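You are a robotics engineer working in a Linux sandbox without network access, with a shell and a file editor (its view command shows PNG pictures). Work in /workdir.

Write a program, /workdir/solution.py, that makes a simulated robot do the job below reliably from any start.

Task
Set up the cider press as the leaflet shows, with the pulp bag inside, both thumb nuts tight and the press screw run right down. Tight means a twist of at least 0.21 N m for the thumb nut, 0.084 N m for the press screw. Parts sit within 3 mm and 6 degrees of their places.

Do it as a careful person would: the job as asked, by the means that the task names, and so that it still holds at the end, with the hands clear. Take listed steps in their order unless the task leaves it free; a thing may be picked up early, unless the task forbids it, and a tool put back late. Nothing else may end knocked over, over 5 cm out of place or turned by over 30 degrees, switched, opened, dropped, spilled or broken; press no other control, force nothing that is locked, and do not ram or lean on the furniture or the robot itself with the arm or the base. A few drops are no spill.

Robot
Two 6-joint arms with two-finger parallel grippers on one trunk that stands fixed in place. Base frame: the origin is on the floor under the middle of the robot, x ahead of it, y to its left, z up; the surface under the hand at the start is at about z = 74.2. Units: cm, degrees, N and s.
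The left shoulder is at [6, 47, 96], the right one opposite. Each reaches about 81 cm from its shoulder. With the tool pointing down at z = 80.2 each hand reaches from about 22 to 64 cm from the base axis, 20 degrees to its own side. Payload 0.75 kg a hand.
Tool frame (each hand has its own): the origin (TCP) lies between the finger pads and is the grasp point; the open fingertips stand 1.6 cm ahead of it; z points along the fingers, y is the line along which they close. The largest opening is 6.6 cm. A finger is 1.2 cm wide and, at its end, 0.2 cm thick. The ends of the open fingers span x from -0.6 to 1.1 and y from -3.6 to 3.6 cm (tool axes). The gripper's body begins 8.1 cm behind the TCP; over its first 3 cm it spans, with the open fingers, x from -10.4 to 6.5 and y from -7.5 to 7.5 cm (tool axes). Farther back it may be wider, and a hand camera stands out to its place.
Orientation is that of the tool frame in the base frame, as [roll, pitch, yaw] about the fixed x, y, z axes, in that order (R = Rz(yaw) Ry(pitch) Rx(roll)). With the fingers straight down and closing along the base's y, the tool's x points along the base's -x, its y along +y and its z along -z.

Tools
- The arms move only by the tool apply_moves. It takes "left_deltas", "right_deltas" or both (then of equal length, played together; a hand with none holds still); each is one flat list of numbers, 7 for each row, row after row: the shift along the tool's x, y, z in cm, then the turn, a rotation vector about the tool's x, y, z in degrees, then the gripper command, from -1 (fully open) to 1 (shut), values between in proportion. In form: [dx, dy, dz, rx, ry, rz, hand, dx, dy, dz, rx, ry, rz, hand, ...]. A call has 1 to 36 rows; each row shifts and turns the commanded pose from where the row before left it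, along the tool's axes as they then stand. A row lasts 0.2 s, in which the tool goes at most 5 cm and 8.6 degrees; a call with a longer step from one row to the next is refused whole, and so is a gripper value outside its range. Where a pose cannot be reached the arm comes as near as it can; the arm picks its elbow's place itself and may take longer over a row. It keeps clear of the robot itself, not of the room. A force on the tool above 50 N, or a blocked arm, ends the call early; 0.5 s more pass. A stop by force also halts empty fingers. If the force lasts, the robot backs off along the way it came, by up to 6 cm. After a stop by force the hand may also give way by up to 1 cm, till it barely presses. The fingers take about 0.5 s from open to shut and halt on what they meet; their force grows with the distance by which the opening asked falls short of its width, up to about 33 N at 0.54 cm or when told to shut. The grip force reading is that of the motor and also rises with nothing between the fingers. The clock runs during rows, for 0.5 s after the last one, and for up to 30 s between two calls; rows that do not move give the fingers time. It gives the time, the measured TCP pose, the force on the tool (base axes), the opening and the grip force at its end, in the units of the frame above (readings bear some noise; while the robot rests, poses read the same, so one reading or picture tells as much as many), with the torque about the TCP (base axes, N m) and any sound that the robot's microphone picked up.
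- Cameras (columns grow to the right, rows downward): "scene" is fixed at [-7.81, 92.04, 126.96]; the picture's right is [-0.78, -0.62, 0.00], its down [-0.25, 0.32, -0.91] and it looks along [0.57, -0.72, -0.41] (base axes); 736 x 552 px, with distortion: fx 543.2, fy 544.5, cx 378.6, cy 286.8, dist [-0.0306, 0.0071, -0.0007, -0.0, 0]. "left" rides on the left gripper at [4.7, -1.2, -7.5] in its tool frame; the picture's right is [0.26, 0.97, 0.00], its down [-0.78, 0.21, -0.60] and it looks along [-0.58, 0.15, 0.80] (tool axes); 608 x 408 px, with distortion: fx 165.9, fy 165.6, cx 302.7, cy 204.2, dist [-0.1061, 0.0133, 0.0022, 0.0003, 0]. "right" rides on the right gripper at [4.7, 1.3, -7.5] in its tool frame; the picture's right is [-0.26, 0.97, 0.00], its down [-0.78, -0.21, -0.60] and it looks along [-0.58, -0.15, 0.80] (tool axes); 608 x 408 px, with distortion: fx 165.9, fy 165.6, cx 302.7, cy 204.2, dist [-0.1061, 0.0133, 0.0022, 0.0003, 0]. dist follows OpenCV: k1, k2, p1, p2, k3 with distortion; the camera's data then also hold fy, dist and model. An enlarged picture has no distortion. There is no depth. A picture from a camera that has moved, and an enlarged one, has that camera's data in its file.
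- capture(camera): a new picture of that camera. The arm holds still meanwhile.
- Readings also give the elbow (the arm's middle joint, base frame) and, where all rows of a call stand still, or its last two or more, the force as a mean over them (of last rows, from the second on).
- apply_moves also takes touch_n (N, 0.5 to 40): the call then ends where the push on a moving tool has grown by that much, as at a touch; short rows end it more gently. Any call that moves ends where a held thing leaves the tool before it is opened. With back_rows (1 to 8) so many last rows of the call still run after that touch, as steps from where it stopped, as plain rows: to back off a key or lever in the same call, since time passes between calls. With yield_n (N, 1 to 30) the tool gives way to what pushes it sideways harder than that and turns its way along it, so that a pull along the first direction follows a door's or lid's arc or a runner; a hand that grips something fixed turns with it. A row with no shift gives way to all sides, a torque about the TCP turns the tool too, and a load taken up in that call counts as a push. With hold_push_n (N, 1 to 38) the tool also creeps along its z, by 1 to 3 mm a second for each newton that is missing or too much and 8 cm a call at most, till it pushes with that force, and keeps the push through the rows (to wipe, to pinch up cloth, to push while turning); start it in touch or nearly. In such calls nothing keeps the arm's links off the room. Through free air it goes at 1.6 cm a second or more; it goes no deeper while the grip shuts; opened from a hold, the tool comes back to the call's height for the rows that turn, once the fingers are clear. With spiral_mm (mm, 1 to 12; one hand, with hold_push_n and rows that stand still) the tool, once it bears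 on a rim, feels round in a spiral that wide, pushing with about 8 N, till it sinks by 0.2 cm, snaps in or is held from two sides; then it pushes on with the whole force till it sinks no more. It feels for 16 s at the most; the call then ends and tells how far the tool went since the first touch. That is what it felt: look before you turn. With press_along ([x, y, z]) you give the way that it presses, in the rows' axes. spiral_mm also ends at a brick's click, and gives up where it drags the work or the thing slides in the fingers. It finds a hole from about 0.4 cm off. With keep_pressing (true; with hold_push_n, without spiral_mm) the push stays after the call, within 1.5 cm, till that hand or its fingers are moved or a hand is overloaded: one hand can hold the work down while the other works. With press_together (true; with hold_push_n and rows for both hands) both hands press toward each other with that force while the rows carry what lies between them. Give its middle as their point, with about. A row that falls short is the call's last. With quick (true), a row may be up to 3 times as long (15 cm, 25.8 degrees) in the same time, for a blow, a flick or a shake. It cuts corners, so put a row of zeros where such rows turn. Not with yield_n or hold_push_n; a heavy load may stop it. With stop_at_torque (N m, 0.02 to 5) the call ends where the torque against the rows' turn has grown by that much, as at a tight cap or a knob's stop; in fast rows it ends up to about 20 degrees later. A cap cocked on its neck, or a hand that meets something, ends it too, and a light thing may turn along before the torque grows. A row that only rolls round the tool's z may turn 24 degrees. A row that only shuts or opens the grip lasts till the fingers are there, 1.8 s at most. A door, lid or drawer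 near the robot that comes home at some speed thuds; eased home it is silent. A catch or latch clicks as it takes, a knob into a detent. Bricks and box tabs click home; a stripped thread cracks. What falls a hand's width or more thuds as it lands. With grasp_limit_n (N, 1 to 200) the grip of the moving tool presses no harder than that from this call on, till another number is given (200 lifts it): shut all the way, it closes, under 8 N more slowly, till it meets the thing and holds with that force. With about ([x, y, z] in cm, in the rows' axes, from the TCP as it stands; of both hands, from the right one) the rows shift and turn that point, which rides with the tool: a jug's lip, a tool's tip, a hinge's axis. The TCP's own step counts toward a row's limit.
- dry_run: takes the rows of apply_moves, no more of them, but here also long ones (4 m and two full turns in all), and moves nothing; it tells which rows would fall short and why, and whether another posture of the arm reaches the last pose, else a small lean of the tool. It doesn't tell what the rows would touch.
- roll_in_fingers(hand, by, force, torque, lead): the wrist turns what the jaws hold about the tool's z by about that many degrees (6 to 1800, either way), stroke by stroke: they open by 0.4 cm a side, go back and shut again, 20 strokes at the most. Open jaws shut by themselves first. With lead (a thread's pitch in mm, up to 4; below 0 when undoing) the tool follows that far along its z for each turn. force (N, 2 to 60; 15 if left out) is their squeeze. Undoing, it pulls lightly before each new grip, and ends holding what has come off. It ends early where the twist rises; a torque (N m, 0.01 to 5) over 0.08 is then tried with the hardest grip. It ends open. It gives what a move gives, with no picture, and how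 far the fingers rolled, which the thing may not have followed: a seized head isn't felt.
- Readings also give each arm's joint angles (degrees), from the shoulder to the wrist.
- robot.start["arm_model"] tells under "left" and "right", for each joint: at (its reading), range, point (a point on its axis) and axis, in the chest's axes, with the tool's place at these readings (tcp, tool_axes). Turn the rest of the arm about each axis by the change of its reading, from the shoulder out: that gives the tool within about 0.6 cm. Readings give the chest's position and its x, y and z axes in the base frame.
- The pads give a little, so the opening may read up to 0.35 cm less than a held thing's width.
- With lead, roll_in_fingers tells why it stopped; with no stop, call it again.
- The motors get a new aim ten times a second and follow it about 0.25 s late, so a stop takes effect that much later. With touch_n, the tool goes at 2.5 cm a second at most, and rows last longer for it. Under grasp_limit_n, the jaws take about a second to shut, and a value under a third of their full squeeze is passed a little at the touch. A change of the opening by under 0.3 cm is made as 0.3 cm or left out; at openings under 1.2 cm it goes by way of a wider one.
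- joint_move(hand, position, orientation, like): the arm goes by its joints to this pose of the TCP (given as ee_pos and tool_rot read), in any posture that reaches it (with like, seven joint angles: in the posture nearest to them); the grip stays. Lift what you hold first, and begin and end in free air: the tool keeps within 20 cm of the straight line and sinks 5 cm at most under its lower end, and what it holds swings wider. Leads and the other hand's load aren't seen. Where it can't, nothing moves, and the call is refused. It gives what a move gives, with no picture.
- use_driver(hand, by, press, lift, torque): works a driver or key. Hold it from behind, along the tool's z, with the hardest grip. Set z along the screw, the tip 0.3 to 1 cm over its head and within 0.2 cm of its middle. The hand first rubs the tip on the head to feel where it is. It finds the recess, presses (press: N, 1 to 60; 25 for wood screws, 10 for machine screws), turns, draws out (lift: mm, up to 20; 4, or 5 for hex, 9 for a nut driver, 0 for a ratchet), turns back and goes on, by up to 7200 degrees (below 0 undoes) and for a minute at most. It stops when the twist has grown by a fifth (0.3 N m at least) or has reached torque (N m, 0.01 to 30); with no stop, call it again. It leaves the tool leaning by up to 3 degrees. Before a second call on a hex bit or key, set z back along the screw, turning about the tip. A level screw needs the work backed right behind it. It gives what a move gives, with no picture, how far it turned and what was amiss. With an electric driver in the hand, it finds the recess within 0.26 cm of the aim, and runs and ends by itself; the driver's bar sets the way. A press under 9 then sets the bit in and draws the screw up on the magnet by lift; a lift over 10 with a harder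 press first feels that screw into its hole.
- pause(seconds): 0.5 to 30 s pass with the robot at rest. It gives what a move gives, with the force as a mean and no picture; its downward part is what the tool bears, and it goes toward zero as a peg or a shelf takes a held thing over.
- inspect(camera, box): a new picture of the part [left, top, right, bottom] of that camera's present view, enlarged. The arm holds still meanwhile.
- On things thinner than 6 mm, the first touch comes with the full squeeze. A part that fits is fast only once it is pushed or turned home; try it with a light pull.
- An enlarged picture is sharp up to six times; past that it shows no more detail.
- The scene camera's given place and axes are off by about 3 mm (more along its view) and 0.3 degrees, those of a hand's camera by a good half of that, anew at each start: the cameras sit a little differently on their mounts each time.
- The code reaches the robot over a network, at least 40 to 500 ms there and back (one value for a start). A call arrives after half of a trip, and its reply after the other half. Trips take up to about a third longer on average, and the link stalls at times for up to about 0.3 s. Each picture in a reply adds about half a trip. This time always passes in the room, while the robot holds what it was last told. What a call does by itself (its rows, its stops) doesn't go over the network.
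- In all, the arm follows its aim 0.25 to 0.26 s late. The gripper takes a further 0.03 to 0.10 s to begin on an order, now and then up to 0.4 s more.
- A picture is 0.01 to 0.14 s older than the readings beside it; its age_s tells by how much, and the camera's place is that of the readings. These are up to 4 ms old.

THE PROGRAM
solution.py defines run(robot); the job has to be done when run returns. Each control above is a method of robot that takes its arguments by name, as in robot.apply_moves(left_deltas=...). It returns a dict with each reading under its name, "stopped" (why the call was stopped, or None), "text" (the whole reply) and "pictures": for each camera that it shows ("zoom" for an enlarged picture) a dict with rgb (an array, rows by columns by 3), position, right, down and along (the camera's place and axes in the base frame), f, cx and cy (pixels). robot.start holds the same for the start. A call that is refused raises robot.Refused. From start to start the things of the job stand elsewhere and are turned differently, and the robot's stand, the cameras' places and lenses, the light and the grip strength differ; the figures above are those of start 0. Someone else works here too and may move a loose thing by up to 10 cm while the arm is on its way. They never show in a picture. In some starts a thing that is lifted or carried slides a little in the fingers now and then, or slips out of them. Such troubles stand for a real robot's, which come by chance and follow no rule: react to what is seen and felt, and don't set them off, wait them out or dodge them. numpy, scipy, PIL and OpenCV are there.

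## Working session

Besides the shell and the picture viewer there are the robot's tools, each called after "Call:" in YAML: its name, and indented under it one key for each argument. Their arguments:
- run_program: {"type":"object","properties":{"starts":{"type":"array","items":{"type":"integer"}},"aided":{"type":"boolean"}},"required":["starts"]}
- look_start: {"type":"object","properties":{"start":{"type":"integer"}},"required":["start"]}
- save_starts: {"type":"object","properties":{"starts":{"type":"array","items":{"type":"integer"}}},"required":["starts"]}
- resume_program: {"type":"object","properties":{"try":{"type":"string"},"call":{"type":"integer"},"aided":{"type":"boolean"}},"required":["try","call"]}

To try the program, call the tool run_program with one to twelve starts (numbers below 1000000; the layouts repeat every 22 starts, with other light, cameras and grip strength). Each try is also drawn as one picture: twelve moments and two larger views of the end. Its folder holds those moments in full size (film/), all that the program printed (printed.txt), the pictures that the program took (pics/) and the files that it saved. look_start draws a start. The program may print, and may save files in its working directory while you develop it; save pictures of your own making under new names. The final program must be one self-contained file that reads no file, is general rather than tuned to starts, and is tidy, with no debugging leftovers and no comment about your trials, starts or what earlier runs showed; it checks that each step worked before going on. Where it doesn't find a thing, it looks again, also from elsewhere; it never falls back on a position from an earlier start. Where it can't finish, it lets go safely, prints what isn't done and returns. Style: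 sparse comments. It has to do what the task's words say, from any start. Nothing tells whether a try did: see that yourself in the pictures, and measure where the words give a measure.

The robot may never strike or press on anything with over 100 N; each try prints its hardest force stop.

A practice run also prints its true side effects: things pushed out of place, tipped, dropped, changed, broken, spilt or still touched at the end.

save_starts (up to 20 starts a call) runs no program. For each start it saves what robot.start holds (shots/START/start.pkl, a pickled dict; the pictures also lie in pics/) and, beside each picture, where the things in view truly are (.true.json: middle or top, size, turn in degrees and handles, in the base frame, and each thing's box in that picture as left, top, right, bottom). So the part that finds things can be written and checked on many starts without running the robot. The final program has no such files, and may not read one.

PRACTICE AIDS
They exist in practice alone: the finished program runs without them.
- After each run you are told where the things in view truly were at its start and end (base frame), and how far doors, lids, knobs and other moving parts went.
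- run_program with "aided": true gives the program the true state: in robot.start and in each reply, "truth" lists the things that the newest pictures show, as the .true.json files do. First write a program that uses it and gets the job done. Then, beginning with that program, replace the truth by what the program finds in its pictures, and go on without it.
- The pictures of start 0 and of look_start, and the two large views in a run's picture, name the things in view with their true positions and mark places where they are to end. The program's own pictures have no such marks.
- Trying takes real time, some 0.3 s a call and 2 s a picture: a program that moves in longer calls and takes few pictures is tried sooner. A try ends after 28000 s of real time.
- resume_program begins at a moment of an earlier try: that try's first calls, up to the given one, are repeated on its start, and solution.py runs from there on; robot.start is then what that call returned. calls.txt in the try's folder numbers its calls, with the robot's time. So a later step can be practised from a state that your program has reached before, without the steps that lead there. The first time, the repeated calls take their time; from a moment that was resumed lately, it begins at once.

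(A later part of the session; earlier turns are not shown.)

```bash
cd /workdir && cat src/j_job.py
```

```text
# ---------------------------------------------------------------- the job

BASKET_TOP = POCKET_FLOOR + STAVE_LENGTH + 0.23
BAG_LEVEL, PLATE_LEVEL = 2.6, 12.55
# For a seated part: the share of its edges that shows, and how far it may seem aside, proud and askew.
SEATS = {"stave": (0.7, 0.4, 0.4, 4), "hoop": (0.75, 0.17, 0.25, 2.2), "bag": (0.4, 0.8, 0.9, 6),
         "plate": (0.6, 0.17, 0.35, 4.5), "beam": (0.8, 0.3, 0.3, 2)}
NUT_TORQUE, SCREW_TORQUE = 0.21, 0.084


class Job(Hands):
    def __init__(self, robot):
        super().__init__(robot)
        self.failures, self.friction = dict.fromkeys(self.staves, 0), 0.03

    def lack(self, T):
        """Centimetres by which the left arm falls short of the work on a base at T."""
        points = [*circle(5.33, 10, RING_TOP + STAVE_LENGTH + 1), (-POST, 0, STUD_TOP + 3), (POST, 0, STUD_TOP + 3),
                  (0, 0, POST_TOP + 2.8 + SCREW_LENGTH)]
        return -min(map(self.left.stretch, at(T, np.array(points) * self.scale)))

    def make_room(self):
        """Moves the nuts out of the middle of the table and draws the base there."""
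        for nut in sorted(self.nuts, key=lambda nut: -nut.point()[1]) * 2:
            move = nut.point()[1] < 32 and (self.spot_for(nut, self.left, GRIPS["nut"], distances(right_of(34)))
                                            or self.spot_for(nut, self.left, HANDLES["nut"][:3]))
            if move:
                self.shift_part(*move)
        self.tow(self.lack)
        apart = distances(self.base.body()) - 5
        for nut in self.nuts:
            move = apart[cells(nut.point())] < 3 and self.spot_for(nut, self.left, GRIPS["nut"], apart)
            if move:
                self.shift_part(*move)

    def place(self, seat):
        return self.base.pose() @ self.base.sized(seat)

    def tap(self, part, point):
        """Presses on a point of the part with the shut fingers."""
        left = self.left
        left.fingers(0)
        poses = [frame(left.aimed(point, tilt, 0, roll), point) @ shift(-0.2, 0, -1.65) for tilt in (0, 15) for roll in about(90, 30)]
        T = max(poses, key=lambda T: self.merit(left, moved(T, 2 * UP)))
        self.travel(left, moved(T, 2.5 * UP))
        self.close_in(left, moved(T, 0.8 * UP), tolerance=0.15)
        left.glide(moved(T, -2 * UP), 0.5, free=False, touch_n=12)
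        log("tap", part.name, (left.pose() - T)[2, 3], left.force)
        left.glide(left.within(moved(T, 4 * UP)), 1.5)
        left.fingers(4)

    def centre(self, part, seat, beyond):
        """Draws a part to the middle of its seat, and this far on, by shutting the fingers where they would hold it there."""
        left, way = self.left, unit(flat(self.place(seat)[:3, 3] - part.point()))
        opening = min(GRIPS[part.name][0].width * self.scale + 3, 6.6)
        holds = [frame(rz(heading(way) + a), beyond * way) @ grip.pose(self.scale) for grip in GRIPS[part.name] for a in (-90, 90)]
        G = max((G for G in holds if G[:3, 3] @ way < 1),
                key=lambda G: self.merit(left, moved(G, self.place(seat)[:3, 3]), [part, *self.staves], opening) - 3 * G[2, 2])
        left.grip = 1 - opening / 3.3
        self.travel(left, moved(G, self.place(seat)[:3, 3] + 4 * UP))
        self.sight(left, part, JOGGED)
        self.close_in(left, moved(G, self.place(seat)[:3, 3] + 2.2 * UP), tolerance=0.2)
        self.close_in(left, moved(G, self.place(seat)[:3, 3]), (0, 0, 1), 0.06)
        left.fingers(0, 10)
        left.fingers(opening)
        left.glide(left.within(moved(left.pose(), 4 * UP)), 1.5)

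    def misfit(self, part, seat):
        """How far the part is beside its seat and above it, and by how many degrees it is askew."""
        T = inv(self.base.pose()) @ part.pose()
        likes = part.likes(2 * (not part.period or part is self.screw))
        d = min((gap(self.base.sized(seat), T @ like) for like in likes), key=lambda d: norm(d[3:]))
        return np.array([norm(d[:2]), abs(d[2]), norm(d[3:])])

    def at_seat(self, part, seat):
        return part.known and part.parent not in self.belief.arms and (self.misfit(part, seat) < (1, 1.3, 11)).all()

    def measure(self, part, seat):
        """Finds how a part lies that was left at its seat; the hoop may ride on the staves."""
        left, base, left_at, loose = self.left, self.base, part.pose(), part in (self.hoop, self.plate)
        rides = ((0.3, 0.4, 4), (0.8, 0.7, 8), (1.7, 0.4, 20)) * (part is self.hoop)
        guesses = [0] + [np.r_[aside * bearing(a) + rise * UP, tilt * bearing(a + 90)]
                         for aside, rise, tilt in rides for a in range(0, 360, 45)]
        for from_afar in (False, True)[loose:]:
            part.put(base, base.sized(seat), ASKEW if loose else 1.5 * SEATED)
            if from_afar:
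                self.travel(left, self.viewpoint(left, part))
            view = left.picture(base.body(), 5) if loose else left.picture(part.body(), 30)
            share = self.belief.best_fit(left, view, [part, base], part.slot, guesses)[part]
            likeness = Sight(left, view).likeness(left, [part])
            log("check_seat", part.name, int(from_afar), share, likeness, self.misfit(part, seat))
            if share > SEATS[part.name][0] and likeness > 0.05:
                return
        part.known = False
        self.find_again(part, [left_at])

    def settle(self, part, seat, tops):
        """Checks the part in its seat, presses it home on the highest of its tops and centres it."""
        limits = np.array(SEATS[part.name][1:])
        for attempt in range(7):
            self.measure(part, seat)
            aside, proud, askew = misfit = self.misfit(part, seat)
            if (misfit < limits * (1 + 0.25 * max(attempt - 2, 0))).all():
                if part.parent is not self.base:
                    part.put(self.base, self.base.sized(seat), SEATED)
                return
            if not self.at_seat(part, seat):
                break
            if part in (self.hoop, self.plate) and (proud < limits[1] and askew < limits[2] or askew > 6 and attempt % 2):
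                self.centre(part, seat, 0.4 if askew > 6 else 0.2 * (part is self.hoop))
            else:
                self.tap(part, max((part.point(*top) for top in tops), key=lambda p: p[2]))
        raise Trouble(f"the {part.name} is not in its seat")

    def mount(self, part, seat, mouth, tops, marks=(), push=0.4, fall=0.0):
        """Takes the part to its seat on the base, which it enters at the height of the mouth; it may slide the last way alone."""
        if not self.at_seat(part, seat):
            goal, depth = seat @ shift(z=fall), (mouth - seat[2, 3] - fall) * self.scale
            self.fetch(part, self.place(goal), depth + 1.5)
            self.lower(self.left, part, lambda: self.place(goal), depth, [self.base, *marks], push)
            self.let_go(self.left, part, self.base, 4 * SEATED)
        self.settle(part, seat, tops)

    def fit_stave(self, pocket):
        """Takes a stray stave before those in the rack, and those from the right; one that has proved hard comes last."""
        stave = min(self.failures, key=lambda s: (s not in self.left.load() + self.right.load(), self.failures[s] // 2,
                                                  s.parent is self.rack, round(s.start[0, 3] / 2) * self.rack.pose()[1, 0]))
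        try:
            self.mount(stave, pocket @ shift(z=POCKET_FLOOR), RING_TOP, [(0, 0, 0), (0, 0, STAVE_LENGTH)])
        except Trouble as trouble:
            self.failures[stave] += not isinstance(trouble, Dropped) and stave.parent is not self.base
            raise
        del self.failures[stave]

    def tighten(self, torque):
        """Turns on by degrees with the hardest grip; tells whether the part bears the torque, with some to spare."""
        left, wanted, felt = self.left, 1.3 * torque + 0.04 + self.friction, [0]
        left.fingers(0)
        while min(felt[-2:]) < wanted and len(felt) < (30 if max(felt) > torque else 10) and left.command[5] < 171:
            left.roll(left.command[5] + np.clip((wanted - left.torque) / 0.06, 0.6, 2))
            log("probe", left.command[5] - left.q[5], left.q[5], left.torque)
            felt.append(left.torque)
        left.roll(left.q[5] + left.play[5])
        return min(felt[-2:]) >= wanted or np.median(felt[-9:]) > 1.15 * torque + 0.02 + self.friction

    def take_again(self, part, lowest):
        """Grips a part on its thread anew, with the wrist turned back."""
        left, grip = self.left, GRIPS[part.name][0]
        G, left.grip = grip.pose(self.scale), 1 - grip.opening(self.scale) / 3.3
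        part.relabel(self.best_turn(left, part, part.pose(), G, grip.opening(self.scale), roll=-150)[1])
        if norm((part.pose() @ G - left.pose())[:3, 3]) > 4:
            self.travel(left, moved(part.pose() @ G, 2.5 * UP))
        else:
            left.roll(left.joints_for(part.pose() @ G)[5])
            self.friction += 0.3 * (abs(left.torque) - self.friction)
        self.sight(left, part, JOGGED, [self.beam])
        log("height", part.local()[:3, 3] / self.scale, self.friction)
        self.close_in(left, moved(part.pose() @ G, max(lowest * self.scale - part.local()[2, 3], 0) * UP), tolerance=0.1)
        self.shut_on(left, part, grip.width)
        left.glide(moved(left.pose(), -0.15 * UP), 1.0, free=False)

    def leave_on_thread(self, part, x, T):
        left, T = self.left, inv(self.base.pose()) @ T
        part.put(self.base, frame(rz(heading(T[:3, 0])), [x * self.scale, 0, T[2, 3]]), [0.04, 0.04, 0.2, 0.5, 0.5, 8 * (part.period > 0)])
        left.fingers(GRIPS[part.name][0].opening(self.scale))
        left.glide(left.within(moved(left.pose(), 2.4 * UP)), 1.5)

    def run_down(self, part, x, mouth, lowest, length, rim, torque):
        """Enters the part's tip, this far below it, in its thread, and turns it down until it bears the torque.

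        A part that binds while it is still high is cocked, and is backed off."""
        left, base, seat = self.left, self.base, shift(x, 0, mouth - 0.6 + length)
        if not (part.known and part.parent not in self.belief.arms and (self.misfit(part, seat) < (0.7, 3, 8)).all()):
            self.fetch(part, self.place(seat))
            self.park(self.right)
            self.lower(left, part, lambda: self.place(seat), 0.6, [base, self.beam], 0.3, -length * self.scale * UP, -150, rim)
            if part in self.nuts and angle(left.pose()[:3, 2], -UP) > 3:
                log("regrip", angle(left.pose()[:3, 2], -UP))
                self.leave_on_thread(part, x, part.pose())
        part.put(base, inv(base.pose()) @ part.pose(), SEATED)
        binds = 0
        for count in range(30):
            if left.grip < 1:
                self.take_again(part, lowest)
            hold, high = inv(left.pose()) @ part.pose(), part.local()[2, 3] / self.scale > (lowest + seat[2, 3]) / 2 + 0.15
            stopped = left.roll(155, 12, stop_at_torque=0.12, grasp_limit_n=16) or left.torque > 0.12
            log("stroke", part.name, count, stopped, high, left.q[5], left.torque, left.opening, left.force, left.pose()[:3, 3])
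            if stopped and high and binds < 3:
                stopped, binds = False, binds + 1
                left.roll(-165, 12)
            tight = stopped and self.tighten(torque)
            self.leave_on_thread(part, x, left.pose() @ hold)
            if tight:
                self.sight(left, part, JOGGED, [self.beam])
                log("tight at", part.local()[2, 3] / self.scale - lowest)
                return
        raise Trouble(f"the {part.name} does not come tight")

    def steps(self):
        yield "finding the base", self.calibrate
        yield "finding the kit", self.find_kit
        yield "drawing the base within reach", self.make_room
        for k, pocket in enumerate(POCKETS):
            yield f"stave {k + 1}", self.fit_stave, pocket
        yield ("the hoop", self.mount, self.hoop, shift(z=BASKET_TOP - HOOP_HEIGHT), BASKET_TOP - 0.23,
               circle(5.6, 12, HOOP_HEIGHT), (), 0.1, 1.05)
        yield "the pulp bag", self.mount, self.bag, shift(z=BAG_LEVEL), BASKET_TOP, [(0, 0, 11.87)], [self.hoop], 0.15
        yield "the plate", self.mount, self.plate, shift(z=PLATE_LEVEL), BASKET_TOP, circle(1.5, 6, PLATE_HEIGHT), [self.hoop], 0
        yield "the beam", self.mount, self.beam, shift(z=POST_TOP), STUD_TOP, circle(8, 2, BEAM_HEIGHT)
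        for k, x in enumerate((POST, -POST)):
            yield f"thumb nut {k + 1}", self.run_down, self.nuts[k], x, STUD_TOP, POST_TOP + BEAM_HEIGHT, 0, 0.9, NUT_TORQUE
        yield ("the press screw", self.run_down, self.screw, 0, POST_TOP + 1.84, PLATE_LEVEL + PLATE_HEIGHT + SCREW_LENGTH,
               SCREW_LENGTH, 1.15, SCREW_TORQUE)
        yield "clearing the hands", self.free_hands

    def free_hands(self):
        """Lets go of what stands firm, draws both hands back and sets down what they carry."""
        arms = sorted(self.belief.arms, key=lambda arm: len(arm.load()))
        for arm in arms:
            if arm.grip == 1 and not arm.load():
                arm.fingers(arm.opening + 1.3)
        for arm in arms:
            try:
                if self.bag not in arm.load():
                    self.park(arm)
            except Trouble:
                arm.glide(arm.within(moved(arm.pose() @ shift(z=-3), 6 * UP)), 1.5)
                self.park(arm)
        if self.back < np.inf and not self.base.known:
            self.find_again(self.base)
        for arm in arms:
            for part in arm.load():
                G = inv(part.local())
                grip = Grip(G[:3, 3] / self.scale, arm.held, lie=turn([0, 180, 0]) @ G[:3, :3].T)
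                move = self.better_spot(part, {arm: [grip]})
                if move:
                    self.shift_part(*move)

    def recover(self):
        self.free_hands()
        if self.back < np.inf:
            self.travel(self.left, self.viewpoint(self.left, self.base))
            self.sight(self.left, self.base)
            for part in (self.rack, self.hoop, self.bag, self.plate, self.beam, *self.nuts, self.screw):
                if not part.known:
                    self.find_again(part)
            if self.aboard(self.base):
                self.tow(lambda T: self.lack(T) - 1)

    def persist(self, step, *arguments, tries=12):
        """Does a step, and after a mishap puts things right and begins it again; tells whether it is done."""
        for attempt in range(tries):
            try:
                if attempt:
                    self.recover()
                step(*arguments)
                return True
            except Exception as mishap:
                log("MISHAP", mishap)
                print(f"{mishap}.")
        return False


def run(robot):
    job = Job(robot)
    steps = list(job.steps())
    while steps and job.persist(*steps[0][1:]):
        steps.pop(0)
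    if steps:
        job.persist(job.free_hands, tries=1)
        print("Not done:", ", ".join(step[0] for step in steps))
    else:
        print("The press is set up.")
```

```bash
cd /workdir && sed -n 1,330p src/i_hands.py
```

```text
class Grip:
    """A hold on a part: the point between the pads, how far ahead of the TCP it lies, and the hand's axes.

    The hand may come with a lean and a skew, which the part takes on about the pivot as the pads shut."""

    def __init__(self, point, width, tilt=0.0, ahead=0.0, way=0.0, play=1.8, lie=np.eye(3), lean=0.0, skew=0.0,
                 favour=0.0, pivot=(0, 0, 0)):
        self.point, self.width, self.ahead, self.play = point, width, ahead, play
        self.axes, pivot = lie.T @ downward(point, tilt, way)[:3, :3], shift(*pivot) @ shift(z=ahead)
        self.lean = pivot @ frame(turn([lean, 0, 0] + skew * downward(point, tilt)[2, :3])) @ inv(pivot)
        self.cost = tilt / 25 + abs(lean) / 3 + abs(skew) / 10 - favour
        self.cant = norm(turn_of(self.lean[:3, :3]))

    def hold(self, scale):
        return frame(self.axes, np.multiply(self.point, scale)) @ shift(z=-self.ahead)

    def pose(self, scale):
        return self.hold(scale) @ self.lean

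    def opening(self, scale):
        return min(self.width * scale + self.play, 6.6)


def way_back(T):
    """The way in which a hand at T best comes off what is between its pads."""
    return -T[:3, 2] if T[2, 2] > -0.52 else unit(UP - T[:3, 1] * T[2, 1])


def low_grip(y, floor, width, tilt, favour=0.0):
    """A grip whose fingertips just clear the floor."""
    return Grip((0, y, floor + 0.25 + 0.6 * np.cos(tilt * RAD) + np.sin(tilt * RAD)), width, tilt, 1.05, favour=favour)


def cross_grips(rest, points, axis, width, tilts=(0, 15, 30, 45, 56)):
    """Grips from above across a limb, along this axis, of a part that rests thus."""
    return [Grip(at(inv(rest), [x, y, max(z, low_grip(0, 0, 0, tilt).point[2])]), width, tilt, 1.05,
                 heading(rest[:3, axis]) + way, 1.3 + abs(skew) / 12, rest[:3, :3], skew=skew)
            for x, y, z in at(rest, points) for tilt in tilts for way in (0, 180) for skew in about(28 * (tilt > 40), 28)]


TILTS = (0, 15, 30)
# The grips by which the left hand fits each part, and all those by which a hand can take it.
GRIPS = {"stave": [Grip((0, 0, STAVE_LENGTH - 0.3), 0.96, 15, way=180, play=2.0)],
         "hoop": [low_grip(y, 0.75, 1.65, tilt) for tilt in TILTS for y in (-5.6, 5.6)],
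         "bag": [low_grip(0, 9.7, 1.9, tilt, tilt / 7) for tilt in (*TILTS, 42, 52)],
         "plate": [low_grip(0, 0.85, 4.4, tilt) for tilt in TILTS],
         "beam": [low_grip(0, 0, 2.92, tilt) for tilt in TILTS]
         + [Grip((0, 0, 1.15), 2.92, ahead=1.05, play=1.2, lean=lean) for lean in (-11, 11)],
         "nut": [low_grip(0, 0.15, 2.9, 0)],
         "screw": [Grip((0, 0, 0), 2.68, ahead=0.8)]}
HANDLES = {"stave": GRIPS["stave"] + [Grip((0, 0, STAVE_LENGTH - 6.5), 0.96, 62, play=2.0, favour=6)]
           + [Grip((0, 0, STAVE_LENGTH - 0.9), width, tilt, 1.05, way, 1.3, favour=-1.5)
              for width, way in ((0.96, 0), (2.5, 90)) for tilt in (-18, 0, 18)]
           + [grip for rest, width in zip(RESTS["stave"], (2.5, 0.96))
              for grip in cross_grips(rest, [(0, 0, z) for z in (4.5, 2.6, 1.0)], 2, width)],
           "hoop": GRIPS["hoop"] + cross_grips(RESTS["hoop"][1], [(0, 6.33, 0.6)], 0, 0.25, TILTS),
           "bag": GRIPS["bag"],
           "plate": GRIPS["plate"] + [low_grip(0, 0.85, 4.4, 45)]
           + [Grip((-3.3, 0, 0.39), 0.77, 90, 1.05, 0, 6, turn([90 * k, 0, 0]), 24 * k, pivot=(0, -2.4 * k, 4.3)) for k in (-1, 1)],
           "beam": GRIPS["beam"] + [grip for rest, width in zip(RESTS["beam"], (2.92, 1.5, 2.92))
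                                    for grip in cross_grips(rest, [(-7, 0, 0.75), (7, 0, 0.75)], 0, width, (25, 45))],
           "nut": [low_grip(0, 0, 2.9, tilt) for tilt in (*TILTS, 40, 52)],
           "screw": [grip for spin in (-7, 7) for points, axis, width in (([(0, 0, z) for z in (-6, -7.5, -8.7)], 2, 1.22),
                                                                          ([(x, 0, 0) for x in (-3.1, 3.1)], 0, 0.8))
                     for grip in cross_grips(lying(85, 0, spin, 1.34), points, axis, width)]}
# Where the pads can meet on each part: the middle and half sizes of a box, the turn of their line from y, and the width.
PINCHES = {"stave": [((0, 0, 3), (1, 0, 2.7), (0, 0, 0), 0.96), ((0, 0, 3), (0, 0.45, 2.7), (0, 0, 90), 2.5)],
           "hoop": [((0, 5.6, 1.6), 0, (0, 0, 0), 1.65), ((0, 6.33, 0.4), 0, (0, 0, 0), 0.25), ((6, 0, 0.93), 0, (90, 0, 0), 1.86)],
           "bag": [((0, 0, 10.7), (0.2, 0, 0.4), (0, 0, 0), 1.9)],
           "plate": [((0, 0, 2), (0.3, 0, 0.6), (0, 0, 0), 4.4), ((3.3, 0, 0.39), (0.6, 0, 0), (90, 0, 0), 0.77)],
           "beam": [((6.5, 0, 0.75), (5, 0, 0.6), (0, 0, 0), 2.92), ((7, 0, 0.75), (4.5, 1.1, 0), (90, 0, 0), 1.5)],
           "nut": [((0, 0, 0.68), (0.2, 0, 0.65), (0, 0, 0), 2.9), ((0, 0, 0.68), (1.1, 0, 0), (90, 0, 0), 1.35)],
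           "screw": [pinch for a in range(0, 180, 15) for pinch in (((0, 0, -5.7), (0, 0, 3.3), (0, 0, a), 1.22),
                                                                    ((3.1, 0, 0), (0.7, 0, 0), (a, 0, 0), 0.8))]}


def pinch_grip(pinch, u):
    """The grip at a pinch that is given by seven numbers between -1 and 1."""
    middle, half, lie, width = pinch
    tilt, lean, skew = 200 * u[3], 28 * u[4] ** 3, 28 * u[5] ** 3
    grip = Grip(middle + half * u[:3], width, tilt, 1.05, 180 * (u[6] > 0), 1.1 + np.hypot(lean, skew) / 14, turn(lie), lean, skew)
    grip.cost = (grip.cant / 15) ** 2
    return grip


class Hands(Bench):
    def best_turn(self, arm, part, T, G, opening, rise=3.0, ignore=(), roll=None, step=0):
        """Merit of the best of the part's like turns at T, for a hand that holds it at G, and that turn."""
        best = (-1000, -1000, np.eye(4))
        ignore = [part, *ignore] + [self.bag] * (part is self.plate and self.bag.parent is self.base)
        for like in part.likes(step):
            E = T @ like @ G
            if E[2, 2] < -0.25:
                merit = self.merit(arm, E, ignore, opening) + min(arm.spare(moved(E, rise * UP)) - 5, 0)
                merit -= 0 if roll is None else abs(arm.joints_for(E)[5] - roll) / 3
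                strain = 0.3 * part.heavy * norm(flat(at(E, [0, 0, -arm.links[2]]) - arm.shoulder))
                best = max(best, (merit - strain, merit, like), key=lambda choice: choice[0])
        return best[1:]

    def rate(self, arm, part, T, grip):
        return self.best_turn(arm, part, T, grip.pose(self.scale), grip.opening(self.scale), ignore=self.belief.arms)[0]

    def plan_grip(self, arm, part, grips, goal=None, rise=3.0):
        """The best grip for taking the part from where it is and setting it at the goal, and the merit of taking it."""
        best = (-np.inf, -np.inf, None)
        for grip in sorted(grips, key=lambda grip: grip.cost):
            if best[0] > -1.5 - grip.cost:
                break
            merit = self.rate(arm, part, part.pose(), grip)
            score = merit - grip.cost + 3 * min(merit + 5, 0)
            if goal is not None and score > best[0]:
                score += self.best_turn(arm, part, goal, grip.hold(self.scale), grip.width + 0.8, rise, self.belief.arms)[0]
            best = max(best, (score, merit, grip), key=lambda choice: choice[0])
        return best[1:]

    def close_in(self, arm, T, point=(0, 0, 0), tolerance=0.1, way=UP):
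        """Comes down to T in shrinking steps, until the point of the hand is over its place."""
        arm.glide(moved(T, 0.6 * way), 1.5)
        for _ in range(6):
            arm.glide(T, 1.0)
            miss = at(T, point) - at(arm.pose(), point)
            log("close_in", miss, gap(arm.pose(), T)[3:])
            if norm(miss - 0.7 * way * (miss @ way)) < tolerance:
                break

    def shut_on(self, arm, part, width, cant=0):
        arm.fingers(0)
        log("grip", part.name, arm.opening, width * self.scale)
        if not -0.65 < arm.opening - width * self.scale < (0.6 if part is self.bag else 0.35) + cant / 30:
            raise Trouble(f"the {arm.side} hand missed the {part.name}")
        arm.held = min(arm.opening, width * self.scale)

    def attach(self, arm, part, grip):
        """Shuts the hand on the part, which the pads centre."""
        self.shut_on(arm, part, grip.width, grip.cant)
        G = grip.hold(self.scale)
        slip, across = gap(G, inv(part.pose()) @ arm.pose() @ inv(grip.lean)), G[:3, 1]
        slip = np.r_[slip[:3] - across * (slip[:3] @ across), across * (slip[3:] @ across)]
        part.put(arm, inv(nudge(G, slip)), IN_HAND)

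    def sight(self, arm, part, doubt=NUDGED, marks=()):
        """Checks from where the hand is that the part, and what carries it, is still there."""
        parts = [part, *marks] + [part.parent] * isinstance(part.parent, Part)
        parts[-1].doubt(doubt * [1, 1, 1, 1, 1, parts[-1].period > 0])
        shares = self.belief.observe(arm, arm.picture(part.body(), 20), parts, 0.45)
        if shares[part] < 0.45:
            lost = parts[-1] if shares[parts[-1]] < 0.45 else part
            lost.known = False
            raise Trouble(f"the {lost.name} is not where it was")

    def approach(self, arm, part, grip):
        """From where the open hand best comes to this grip."""
        T, hold = part.pose() @ grip.pose(self.scale), part.pose() @ grip.hold(self.scale)

        def clear(way):
            return min(self.clearance(arm, T, (), grip.opening(self.scale), np.outer([0.7, 1.5, 3, 5], way)), 0.3)

        return max([way_back(T if T[2, 2] > -0.52 else hold), way_back(T), -T[:3, 2], UP], key=clear)

    def pick(self, arm, part, grip):
        G, opening = grip.pose(self.scale), grip.opening(self.scale)
        merit, like = self.best_turn(arm, part, part.pose(), G, opening)
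        if merit < -12:
            raise Trouble(f"the {arm.side} hand cannot get at the {part.name}")
        part.relabel(like)
        arm.grip, way = 1 - opening / 3.3, self.approach(arm, part, grip)
        posture = arm.joints_for(part.pose() @ G)
        for back in [5 * way + 7 * UP] * (part.parent is self.rack and arm is self.right) + [5 * way]:
            self.travel(arm, arm.within(moved(part.pose() @ G, back)), posture)
            self.sight(arm, part)
        self.close_in(arm, moved(part.pose() @ G, 2.2 * way), tolerance=0.2, way=way)
        self.sight(arm, part, JOGGED)
        self.close_in(arm, part.pose() @ G, (0, 0, 1), 0.12, way)
        if arm.off(part.pose() @ G) > 0.7:
            raise Trouble(f"the {arm.side} hand does not get down to the {part.name}")
        on_table = part.body()[:, 2].min() < self.table + 0.5
        self.attach(arm, part, grip)
        if part.heavy and on_table:
            self.draw_in(arm)
        way = self.way_up(arm, arm.pose()) if on_table else UP
        lift = next((k for k in (3.5, 7, 10) if self.clearance(arm, moved(arm.pose(), k * way)) > 0.3), 13)
        arm.glide(arm.within(moved(arm.pose(), lift * way)), 1.2)

    def draw_in(self, arm):
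        """Slides a heavy load toward the shoulder, which cannot raise it at full stretch."""
        T, home = moved(arm.pose(), 0.8 * UP), flat(arm.shoulder - arm.pose()[:3, 3])
        steps = [k * bearing(heading(home) + a) for a in about(60, 15) for k in (3, 6, 9, 12)]
        free = [d for d in steps if arm.spare(moved(T, d)) > 3 and self.clearance(arm, T, sweep=np.linspace(0, d, 6)[1:]) > 0.6]
        if free and norm(home) > 52:
            arm.glide(moved(T, min(free, key=lambda d: max(norm(home - d), 50) + 0.05 * norm(d))), 2.0)

    def let_go(self, arm, part, parent, sigma):
        ground = shift(z=self.table) if parent is None else parent.pose()
        part.put(parent, inv(ground) @ part.pose(), sigma)
        arm.fingers(arm.opening + 0.8)
        arm.glide(arm.within(moved(arm.pose(), 4 * way_back(arm.pose()))), 1.5)

    def check_hold(self, arm, part, marks=(), points=None):
        """Looks at a held part, with the marks beside it, and follows it if it has slid in the fingers."""
        belief, T, rocks, parts = self.belief, part.local(), part is self.hoop, [part, *marks]
        part.doubt(IN_HAND * [1.2, 1, 1.4, 1 + 1.5 * rocks, 1, 1])
        x, P = belief.x, belief.P
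        away = unit(part.point(z=part.level) - arm.camera()[:3, 3]) @ part.ground()[:3, :3]
        depths = [np.r_[0.45 * k * away, 0, 0, 0] for k in about(2 * (part in self.staves), 1)]
        shares = belief.best_fit(arm, arm.picture(part.body() if points is None else points, 14), parts, part.slot, depths, 1)
        if marks and max(map(shares.get, marks)) < 0.4:
            self.base.known = False
            raise Trouble("the base is not where it was")
        share = shares[part]
        if share < (0.75 if rocks else 0.62):
            first = (share + 0.08, belief.x, belief.P)
            belief.x, belief.P = x, P
            part.doubt(3 * IN_HAND)
            guesses = [gap(T, frame(turn([b, a, 0])) @ T) for a in about(40, 8) for b in about(8 * rocks, 8)]
            share = belief.best_fit(arm, arm.picture(part.body(), 45), parts, part.slot, guesses)[part]
            log("slid", part.name, first[0] - 0.08, share, gap(T, part.local()))
            share, belief.x, belief.P = max(first, (share, belief.x, belief.P), key=lambda fit: fit[0])
        if share < 0.4:
            raise Unseen(f"the {part.name} does not show in the {part.parent.side} hand")

    def lower(self, arm, part, goal, depth, marks=(), push=0.4, foot=(0, 0, 0), roll=None, rim=0.0):
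        """Lowers the held part to goal(), a seat this deep; gives how far it stayed above it.

        A shallow seat that seems to be missed is compared with its rim, which is felt that far aside."""
        def hand(height, aside=0):
            return moved(goal() @ twist @ inv(part.local()), height * UP + aside)

        def sink(height, aside=0, **options):
            arm.glide(hand(height, aside), 0.5, free=False, **options)
            return (at(part.pose(), foot) - at(goal() @ twist, foot))[2]

        def look(doubt):
            self.base.doubt(doubt * JOGGED)
            self.check_hold(arm, part, marks, np.r_[part.body(), part.body(goal())])

        for _ in range(3):
            hold = inv(part.local())
            merit, twist = self.best_turn(arm, part, goal(), hold, arm.held + 0.8, depth + 1.5, self.belief.arms, roll, 5 * bool(roll))
            log("goal", part.name, merit)
            if merit < -14:
                raise Trouble(f"the {part.name} sits badly in the {arm.side} hand")
            self.travel(arm, arm.within(hand(depth + 2.0)))
            look(1)
            if norm(gap(hold, inv(part.local()))[3:]) < 8:
                break
        mouth, stuck = depth - 0.45 if depth else np.inf, False
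        for attempt, aside in enumerate([0, 0, *circle(0.16, 4), *circle(0.3, 4) @ rz(45)]):
            self.close_in(arm, hand(depth + 1.1, aside), at(part.local(), foot), 0.3)
            look(0)
            self.close_in(arm, hand(depth + 0.4, aside), at(part.local(), foot), 0.08)
            short = sink(max(depth - 0.9, -push), aside)
            log("lower", part.name, attempt, short, depth, gap(arm.pose(), hand(short)), arm.force)
            if short < mouth:
                if short > 1.2:
                    short = sink(0.6, touch_n=12)
                if short < 1.8 and depth > 0.9 - push:
                    short = sink(-push)
                log("seated", part.name, short, gap(arm.pose(), hand(short)), arm.force)
                if short < 0.6 or stuck:
                    return short
                stuck = True
            arm.glide(hand(depth + 1.1), 1.0)
            if rim and not attempt:
                aside = rim * arm.pose()[:3, 1]
                self.close_in(arm, hand(depth + 0.4, aside), at(part.local(), foot), 0.15)
                mouth = sink(depth - 0.9, aside) - 0.25
                log("rim", mouth + 0.25, arm.force)
                arm.glide(hand(depth + 1.1, aside), 1.0)
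            look(1)
        raise Trouble(f"the {part.name} does not go in")

    def set_down(self, arm, part, spot):
        """Lays the part on the table; by touch, if it does not show in the hand."""
        goal, sure = moved(spot, self.table * UP), part.resting(spot)
        try:
            self.check_hold(arm, part)
            self.lower(arm, part, lambda: goal, 0, push=0.25)
        except Unseen:
            G, sure = inv(part.local()), False
            T = goal @ self.best_turn(arm, part, goal, G, arm.opening + 0.8)[1] @ G
            self.travel(arm, arm.within(moved(T, 9 * UP)))
            arm.glide(T, 0.5, free=False, touch_n=15)
        self.let_go(arm, part, None, ON_TABLE)
        self.lay(part, spot)
        part.known = sure
        if sure:
            self.sight(arm, part, JOGGED)
        else:
            self.find_again(part)

    def apart(self, H, G):
        """The room between two hands that hold a part at H and G."""
        P = at(inv(H) @ G, self.left.shape(4))
        return min(solid.distance(P).min() + (solid not in BODY) for solid in BODY + OPEN_FINGERS)

    def passing(self, part):
        """The grips from which the left hand can take the part over."""
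        holds = [like @ grip.pose(self.scale) for like in part.likes() for grip in GRIPS[part.name]]
        return [grip for grip in self.handles(part) if any(self.apart(grip.hold(self.scale), G) > 1.5 for G in holds)]

    def fits(self, part, grip):
        """Whether the grip touches the part with the pads alone."""
        return part.distance(at(grip.pose(self.scale), self.left.shape(grip.opening(self.scale) - 0.8)), np.eye(4)) > 0

    def handles(self, part):
        return [grip for grip in HANDLES[part.name] if grip in GRIPS[part.name] or self.fits(part, grip)]

    def usable(self, arm, part):
        return [grip for grip in self.handles(part) if self.rate(arm, part, part.pose(), grip) > -6]

    def improvised(self, arm, part):
        """Grips for a part that lies awkwardly: the best of many random ones, and of small changes to those."""
        pinches, found = PINCHES[part.name], []
        draws = [(pinches[k % len(pinches)], RANDOM.uniform(-1, 1, 7)) for k in range(3000 // len(part.likes()) + 150)]
        for spread in (0.25, 0.15, 0.2, 0.1, 0.1, 0):
            for pinch, u in draws:
                grip = pinch_grip(pinch, u)
                if self.fits(part, grip):
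                    found.append((self.rate(arm, part, part.pose(), grip) - grip.cost, grip, pinch, u))
            found = sorted((choice for choice in found if choice[0] > -100), key=lambda choice: -choice[0])
            if not found or found[0][0] > -4:
                break
            draws = [(pinch, np.clip(RANDOM.normal(u, spread * np.r_[2, 2, 2, 0.3, 1, 1, 0]), -1, 1)) for _, _, pinch, u in found[:8] * 10]
        log("improvised", arm.side, [round(float(f[0]), 1) for f in found[:5]], len(found))
        return [grip for score, grip, _, _ in found if score > max(min(found[0][0] - 2, -6), -12)]

    def meeting(self, part):
        """Where both hands have room to hold the part that is in the right one, its like turn and the left's grip."""
```

```bash
cd /workdir && sed -n 331,600p src/i_hands.py
```

```text
        left, right = self.left, self.right
        holds = [(min(self.apart(inv(part.local() @ like), grip.pose(self.scale)) - 2, 0), like, grip)
                 for grip in GRIPS[part.name] for like in part.likes()]
        edge, choices, best = self.inland(), [], (-30, None)
        for room, like, grip in sorted(holds, key=lambda hold: -hold[0])[:4]:
            H, G = inv(part.local() @ like), grip.pose(self.scale)
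            for lean, x, y, way in product((0, 15, 30, 50, 70, 90), (25, 30, 35), (-3, 3), (75, 100)):
                R = rz(way) @ turn([0, lean, 0]) @ rz(-heading(H[:3, 2]))
                T = frame(R, [x, y, self.table + 30] - R @ G[:3, 3])
                spare = min(room, left.spare(T @ G @ shift(z=-6)) - 4, right.spare(T @ H @ shift(z=-7)))
                swing = angle(part.pose()[:3, :3] @ like[:3, 2], T[:3, 2])
                choices.append((10 * spare - swing / 30 + 0.2 * min(edge[cells(T[:3, 3])] - 12, 0), T, like, grip, H, G))
        for merit, T, like, grip, H, G in sorted(choices, key=lambda choice: -choice[0]):
            if merit > best[0]:
                merit += self.merit(right, T @ H, [left]) + self.merit(left, T @ G, [right, part])
                best = max(best, (merit, (T, like, grip)), key=lambda choice: choice[0])
        if best[1] is None:
            raise Trouble(f"the {part.name} cannot be handed over")
        return best[1]

    def hand_over(self, part):
        """The right hand holds the part at a place between the arms, and the left grips it there."""
        left, right = self.left, self.right
        place, like, grip = self.meeting(part)
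        part.relabel(like)
        G, left.grip = grip.pose(self.scale), 1 - grip.opening(self.scale) / 3.3
        self.park(left, 16 if part.name in ("stave", "screw") else 35)
        self.travel(right, place @ inv(part.local()))
        self.travel(left, part.pose() @ G @ shift(z=-5.5))
        part.doubt(IN_HAND * 1.7)
        for back in (2.6, 0):
            self.check_hold(left, part)
            T = part.pose() @ G @ shift(z=-back)
            self.close_in(left, T, tolerance=0.3 if back else 0.12, way=UP if T[2, 2] < -0.8 else -T[:3, 2])
        self.attach(left, part, grip)
        right.fingers(right.held + 2.2)
        right.glide(right.pose() @ shift(z=-7))
        self.travel(right, max((moved(right.pose(), [0, -10, z]) for z in (0, 4, 8)), key=lambda T: min(self.clearance(right, T), 3)))

    def places(self, part, lie, user, reach, barred):
        """Turns and shifts that take the part, lying thus, to free places within this much of the user's reach."""
        others = np.concatenate([p.body() for p in self.belief.known if p is not part])
        room = np.minimum(np.minimum(distances(others) - 2.2, barred - 2.5), self.inland() - 2) - 2 * (not part.resting(lie))
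        grid, away, choices, found = np.mgrid[24:70, -55:65, 0:1].reshape(3, -1).T, distances(part.body()), [], []
        spare = np.array([user.stretch(p + (self.table + 3) * UP) for p in grid])
        for a in range(0, 360, 360 if lie[2, 2] ** 2 > 0.999 and not part.period else 30):
            T = frame(rz(heading(part.pose()[:3, 0]) + a))
            T = moved(T, -flat(part.body(T @ lie).mean(0)))
            under = cells(grid[:, None] + part.body(T @ lie))
            least = room[under].min(1)
            cost = away[under].max(1) - 3 * np.minimum(least, 2.5) - 1.2 * np.minimum(spare, 4)
            good = (least >= 0) & (spare > 1 - reach) & (spare < 30)
            choices += [(c, a % 180 if lie[2, 2] > 0.999 else a, p, T) for c, p in zip(cost[good], grid[good])]
        for _, a, p, T in sorted(choices, key=lambda choice: choice[0]):
            if len(found) < 40 and all(a != b or norm(p - q) > 2.5 + len(found) // 20 * 4 for b, q in found):
                found.append((a, p))
                yield moved(T, p)

    def steepest(self, part, rest, grip):
        """The pose of the hand, as near to straight down as can be, that has this grip on the resting part."""
        return min((rest @ like @ grip.hold(self.scale) for like in part.likes()), key=lambda E: E[2, 2])

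    def ways_down(self, part, rest, movers, most):
        """Poses from which the part comes to this rest, with who can hold it so: the rest itself, then tipped ones."""
        yield rest, {arm: [grip for grip in grips if self.steepest(part, rest, grip)[2, 2] < -0.34] for arm, grips in movers.items()}
        ways = []
        for arm, grips in movers.items():
            for grip, tilt in product(grips, (63, 50)):
                E = self.steepest(part, rest, grip)
                tip = max(angle(E[:3, 2], -UP) - tilt, 0)
                R = frame(turn(tip * unit(np.cross(UP, E[:3, 2]))))
                low = part.body(R @ rest)[:, 2].min()
                drop = max(low - at(R @ E, arm.shape(grip.width * self.scale + 0.8))[:, 2].min() + 0.1, 0)
                if 0 < tip + 15 * drop < most:
                    ways.append((tip + 15 * drop + 5 * grip.cant / 15, (arm, tilt), moved(R @ rest, (drop - low) * UP), {arm: [grip]}))
        ways.sort(key=lambda way: way[0])
        for k, (_, kind, lie, able) in enumerate(ways):
            if all(kind != way[1] for way in ways[:k]):
                yield lie, able

    def spot_for(self, part, user, wanted, barred=np.inf, movers=None, most=0):
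        """An arm and its grips to lay the part on a free place from which the user takes it by a wanted grip, and that place."""
        movers = movers or {arm: self.usable(arm, part) for arm in (user, self.other(user))}
        for rest in part.rests():
            takes = [grip for grip in wanted if (self.steepest(part, rest, grip) @ grip.lean)[2, 2] < -0.4]
            for lie, able in self.ways_down(part, rest, movers, most) if takes else ():
                reach = max(angle(self.steepest(part, rest, grip)[:3, 2], -UP) for grip in takes) / 4
                for T in self.places(part, lie, user, reach, barred) if any(able.values()) else ():
                    goal = moved(T, self.table * UP)
                    for arm, grips in able.items():
                        if (any(self.best_turn(arm, part, goal @ lie, grip.hold(self.scale), grip.width + 0.8, ignore=self.belief.arms)[0] > -4.5 for grip in grips)
                                and any(self.rate(user, part, goal @ rest, grip) > -4.5 for grip in takes)):
                            return arm, part, T @ lie, grips
        return None

    def better_spot(self, part, movers):
        """A move that brings the part nearer to the left hand's grip on it, or at least into the open."""
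        aims = [(self.left, GRIPS[part.name], 45), (self.right, self.passing(part), 45)]
        aims += [(arm, self.handles(part), most) for most in (45, 100) for arm in self.belief.arms[::-1 if part is self.screw else 1]]
        for user, wanted, most in aims if any(movers.values()) else ():
            move = self.spot_for(part, user, wanted, movers=movers, most=most)
            if move:
                return move
        return None

    def shift_part(self, arm, part, spot, grips):
        self.park(self.other(arm))
        if part.parent is not arm:
            self.pick(arm, part, self.plan_grip(arm, part, grips, moved(spot, self.table * UP))[1])
        self.set_down(arm, part, spot)

    def fetch(self, part, goal, rise=3.0):
        """Gets the part into the left hand: at once, from the right hand, or after laying it in a better place."""
        left, right, wanted = self.left, self.right, GRIPS[part.name]
        if not part.known:
            self.find_again(part, [goal])
        for _ in range(6):
            if part.parent is right:
                self.hand_over(part)
            if part.parent is left:
                return
            arm, (merit, grip) = left, self.plan_grip(left, part, wanted, goal, rise)
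            passing = self.passing(part) if merit < -5.5 else []
            other = self.plan_grip(right, part, passing)
            if other[0] > merit:
                arm, (merit, grip) = right, other
            move = merit < -5.5 and (self.better_spot(part, {a: self.usable(a, part) for a in (left, right)})
                                     or self.better_spot(part, {a: self.improvised(a, part) for a in (left, right)}))
            log("fetch", part.name, arm.side, merit, bool(move))
            if move:
                self.shift_part(*move)
            elif merit > -12:
                self.park(self.other(arm), 16 if arm is right and part.point()[1] < -12 else 35)
                self.pick(arm, part, grip)
            else:
                break
        raise Trouble(f"no hand can get at the {part.name}")

    def towed(self, hitch, way):
        """The base's poses, centimetre by centimetre, while its ring is drawn along a line at this bearing."""
        front, back = (flat(self.base.point(*r * bearing(hitch))) for r in (RING, -RING))
        for _ in range(36):
            along = unit(front - back) * RING * self.scale
            yield frame(rz(heading(along) - hitch), front - along + self.table * UP)
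            front, back = front + bearing(way), front - 2 * along

    def ring_hold(self, T, hitch, flip):
        """The left hand on the ring of a base at T, leaning as far as its reach demands."""
        tip = at(T, (RING * bearing(hitch) + 3.0 * UP) * self.scale)
        for lean in range(0, 36, 2):
            R = turn(lean * bearing(heading(tip - self.left.shoulder) - 90)) @ T[:3, :3]
            E = frame(R, tip) @ downward((0, 0, 1.65), 0, hitch + flip)
            if self.left.spare(moved(E, 3 * UP)) > 6:
                break
        return E

    def tows(self, lack):
        """Ways to draw the base until nothing lacks, the cheapest first, with the parts that must make way."""
        costs = {self.plate: 1.5, self.hoop: 2, self.beam: 2, self.bag: 2, **dict.fromkeys(self.nuts, 1)}
        things = [p for p in self.aboard(None) if p is not self.base]
        home, now, found = heading(self.left.shoulder - self.base.point()), distances(self.base.body()), []
        for hitch in (-126, -90, -54, 54, 90, 126):
            facing = heading(self.base.pose()[:3, 0]) + hitch
            for way in facing + np.arange(-50, 51, 10) if abs(wrap(facing - home)) < 75 else ():
                track = list(self.towed(hitch, way))
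                end = next((k for k, T in enumerate(track) if lack(T) < -0.8), None)
                if not end:
                    continue
                swept = np.concatenate([self.base.body(T) for T in track[1:end + 1]])
                lane = distances(swept)
                blockers = [p for p in things if lane[cells(p.body())].min() < min(2.2, now[cells(p.body())].min())]
                cost = end / 15 + abs(way - facing) / 40 + 0.3 * max(15 - self.inland()[cells(track[end][:3, 3])], 0)
                if self.top[cells(swept[swept[:, 2] < self.table + 1])].mean() > 0.995 and all(p in costs for p in blockers):
                    found += [(cost + sum(costs[p] for p in moving), hitch, track[:end + 1], moving, swept)
                              for moving in (blockers, blockers + [self.bag])[:1 + (self.bag in set(things) - set(blockers))]]
        return sorted(found, key=lambda tow: tow[0])

    def plan_tow(self, lack):
        left, base = self.left, self.base
        aboard = [base, self.right] + self.aboard(base)
        for _, hitch, track, blockers, swept in self.tows(lack):
            choices = []
            for flip in (-90, 90):
                poses = [self.ring_hold(T, hitch, flip) for T in track[::3] + track[-1:]]
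                own = min(base.distance(at(E, BODY_CLOUD), T) for E, T in zip(poses, track[::3] + track[-1:]))
                choices.append((min(self.merit(left, E, aboard + blockers, 3.2) for E in poses) + 20 * min(own - 1.2, 0),
                                flip, np.concatenate([at(E, BODY_CLOUD) for E in poses])))
            merit, flip, hand = max(choices, key=lambda choice: choice[0])
            if merit < -5:
                continue
            moves, places = [], {part: part.start for part in blockers}
            for part in sorted(blockers, key=lambda p: -np.ptp(p.points[:, :2])):
                barred = np.r_[swept, hand[hand[:, 2] < part.body()[:, 2].max() + 2.5], right_of(0)]
                move = self.spot_for(part, left, GRIPS[part.name], distances(barred))
                if move is None:
                    break
                moves.append(move)
                part.start = move[2]
            for part, start in places.items():
                part.start = start
            if len(moves) == len(blockers):
                return hitch, flip, track, moves
        return None

    def draw(self, hitch, flip, track):
        """Draws the base along the track by its ring, with as much force as it turns out to need."""
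        left, base = self.left, self.base
        poses = [self.ring_hold(T, hitch, flip) for T in track]
        way, pull, press, done = unit(flat(gap(poses[0], poses[-1]))), 18.0, 4.0, 0
        for end in (*range(1, len(poses) - 1, 2), len(poses) - 1):
            force = pull * way - (press + 0.5 * pull * np.tan(angle(poses[end][:3, 2], -UP) * RAD)) * UP
            stopped = left.follow([left.pulling(E, force) for E in poses[done:end + 1]], free=False)
            lag, rise = gap(left.pose(), poses[end])[:3] @ np.c_[way, -UP]
            log("towed", end, pull, lag, left.force, left.opening, gap(left.pose(), poses[end])[2:])
            pull, press, done = np.clip(pull + 12 * lag, 0, 42), np.clip(press + 8 * rise, 0, 16), end
            if stopped or lag > 3:
                break
        base.put(None, moved(track[done], -self.table * UP), [1.5, 1.5, 0.1, 0.2, 0.2, 5])
        left.glide(left.pose(), 1.0, free=False)
        return track[:done + 1]

    def tow(self, lack):
        """Draws the base toward the left arm until lack(its pose) is gone."""
        left, base = self.left, self.base
        for _ in range(12):
            plan = lack(base.pose()) > 0.5 and (self.plan_tow(lack) or self.plan_tow(lambda T: lack(T) - 0.6 * lack(base.pose())))
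            if not plan:
                break
            hitch, flip, track, moves = plan
            log("tow", hitch, len(track), track[-1][:3, 3], flip, [(m[0].side, m[1].name, m[2][:2, 3]) for m in moves])
            for move in moves:
                self.shift_part(*move)
            self.park(self.right)
            left.fingers(3.2)
            self.travel(left, self.viewpoint(left, base))
            self.sight(left, base)
            if norm(base.point() - track[0][:3, 3]) > 1.5:
                continue
            self.travel(left, moved(self.ring_hold(base.pose(), hitch, flip), 3.5 * UP))
            self.sight(left, base)
            self.close_in(left, moved(self.ring_hold(base.pose(), hitch, flip), 2.3 * UP), tolerance=0.2)
            self.close_in(left, self.ring_hold(base.pose(), hitch, flip), tolerance=0.25)
            left.fingers(0)
            log("rim", left.opening)
            track = self.draw(hitch, flip, track)
            left.fingers(3.2)
            left.glide(left.within(moved(left.pose(), 4 * UP)), 1.5)
            left.glide(left.within(moved(left.pose(), 15 * UP)))
            self.travel(left, self.viewpoint(left, base))
            guesses = [gap(track[-1], T @ frame(rz(a))) for T in track[::-3] for a in about(16, 8)]
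            self.belief.best_fit(left, left.picture(np.r_[base.body(), base.body(track[0])], 10), [base], base.slot, guesses)
            self.sight(left, base, JOGGED)
            log("base at", base.point(), heading(base.pose()[:3, 0]), heading(track[-1][:3, 0]), lack(base.pose()))
        if lack(base.pose()) > 2:
            raise Trouble("the base does not come within reach")
```

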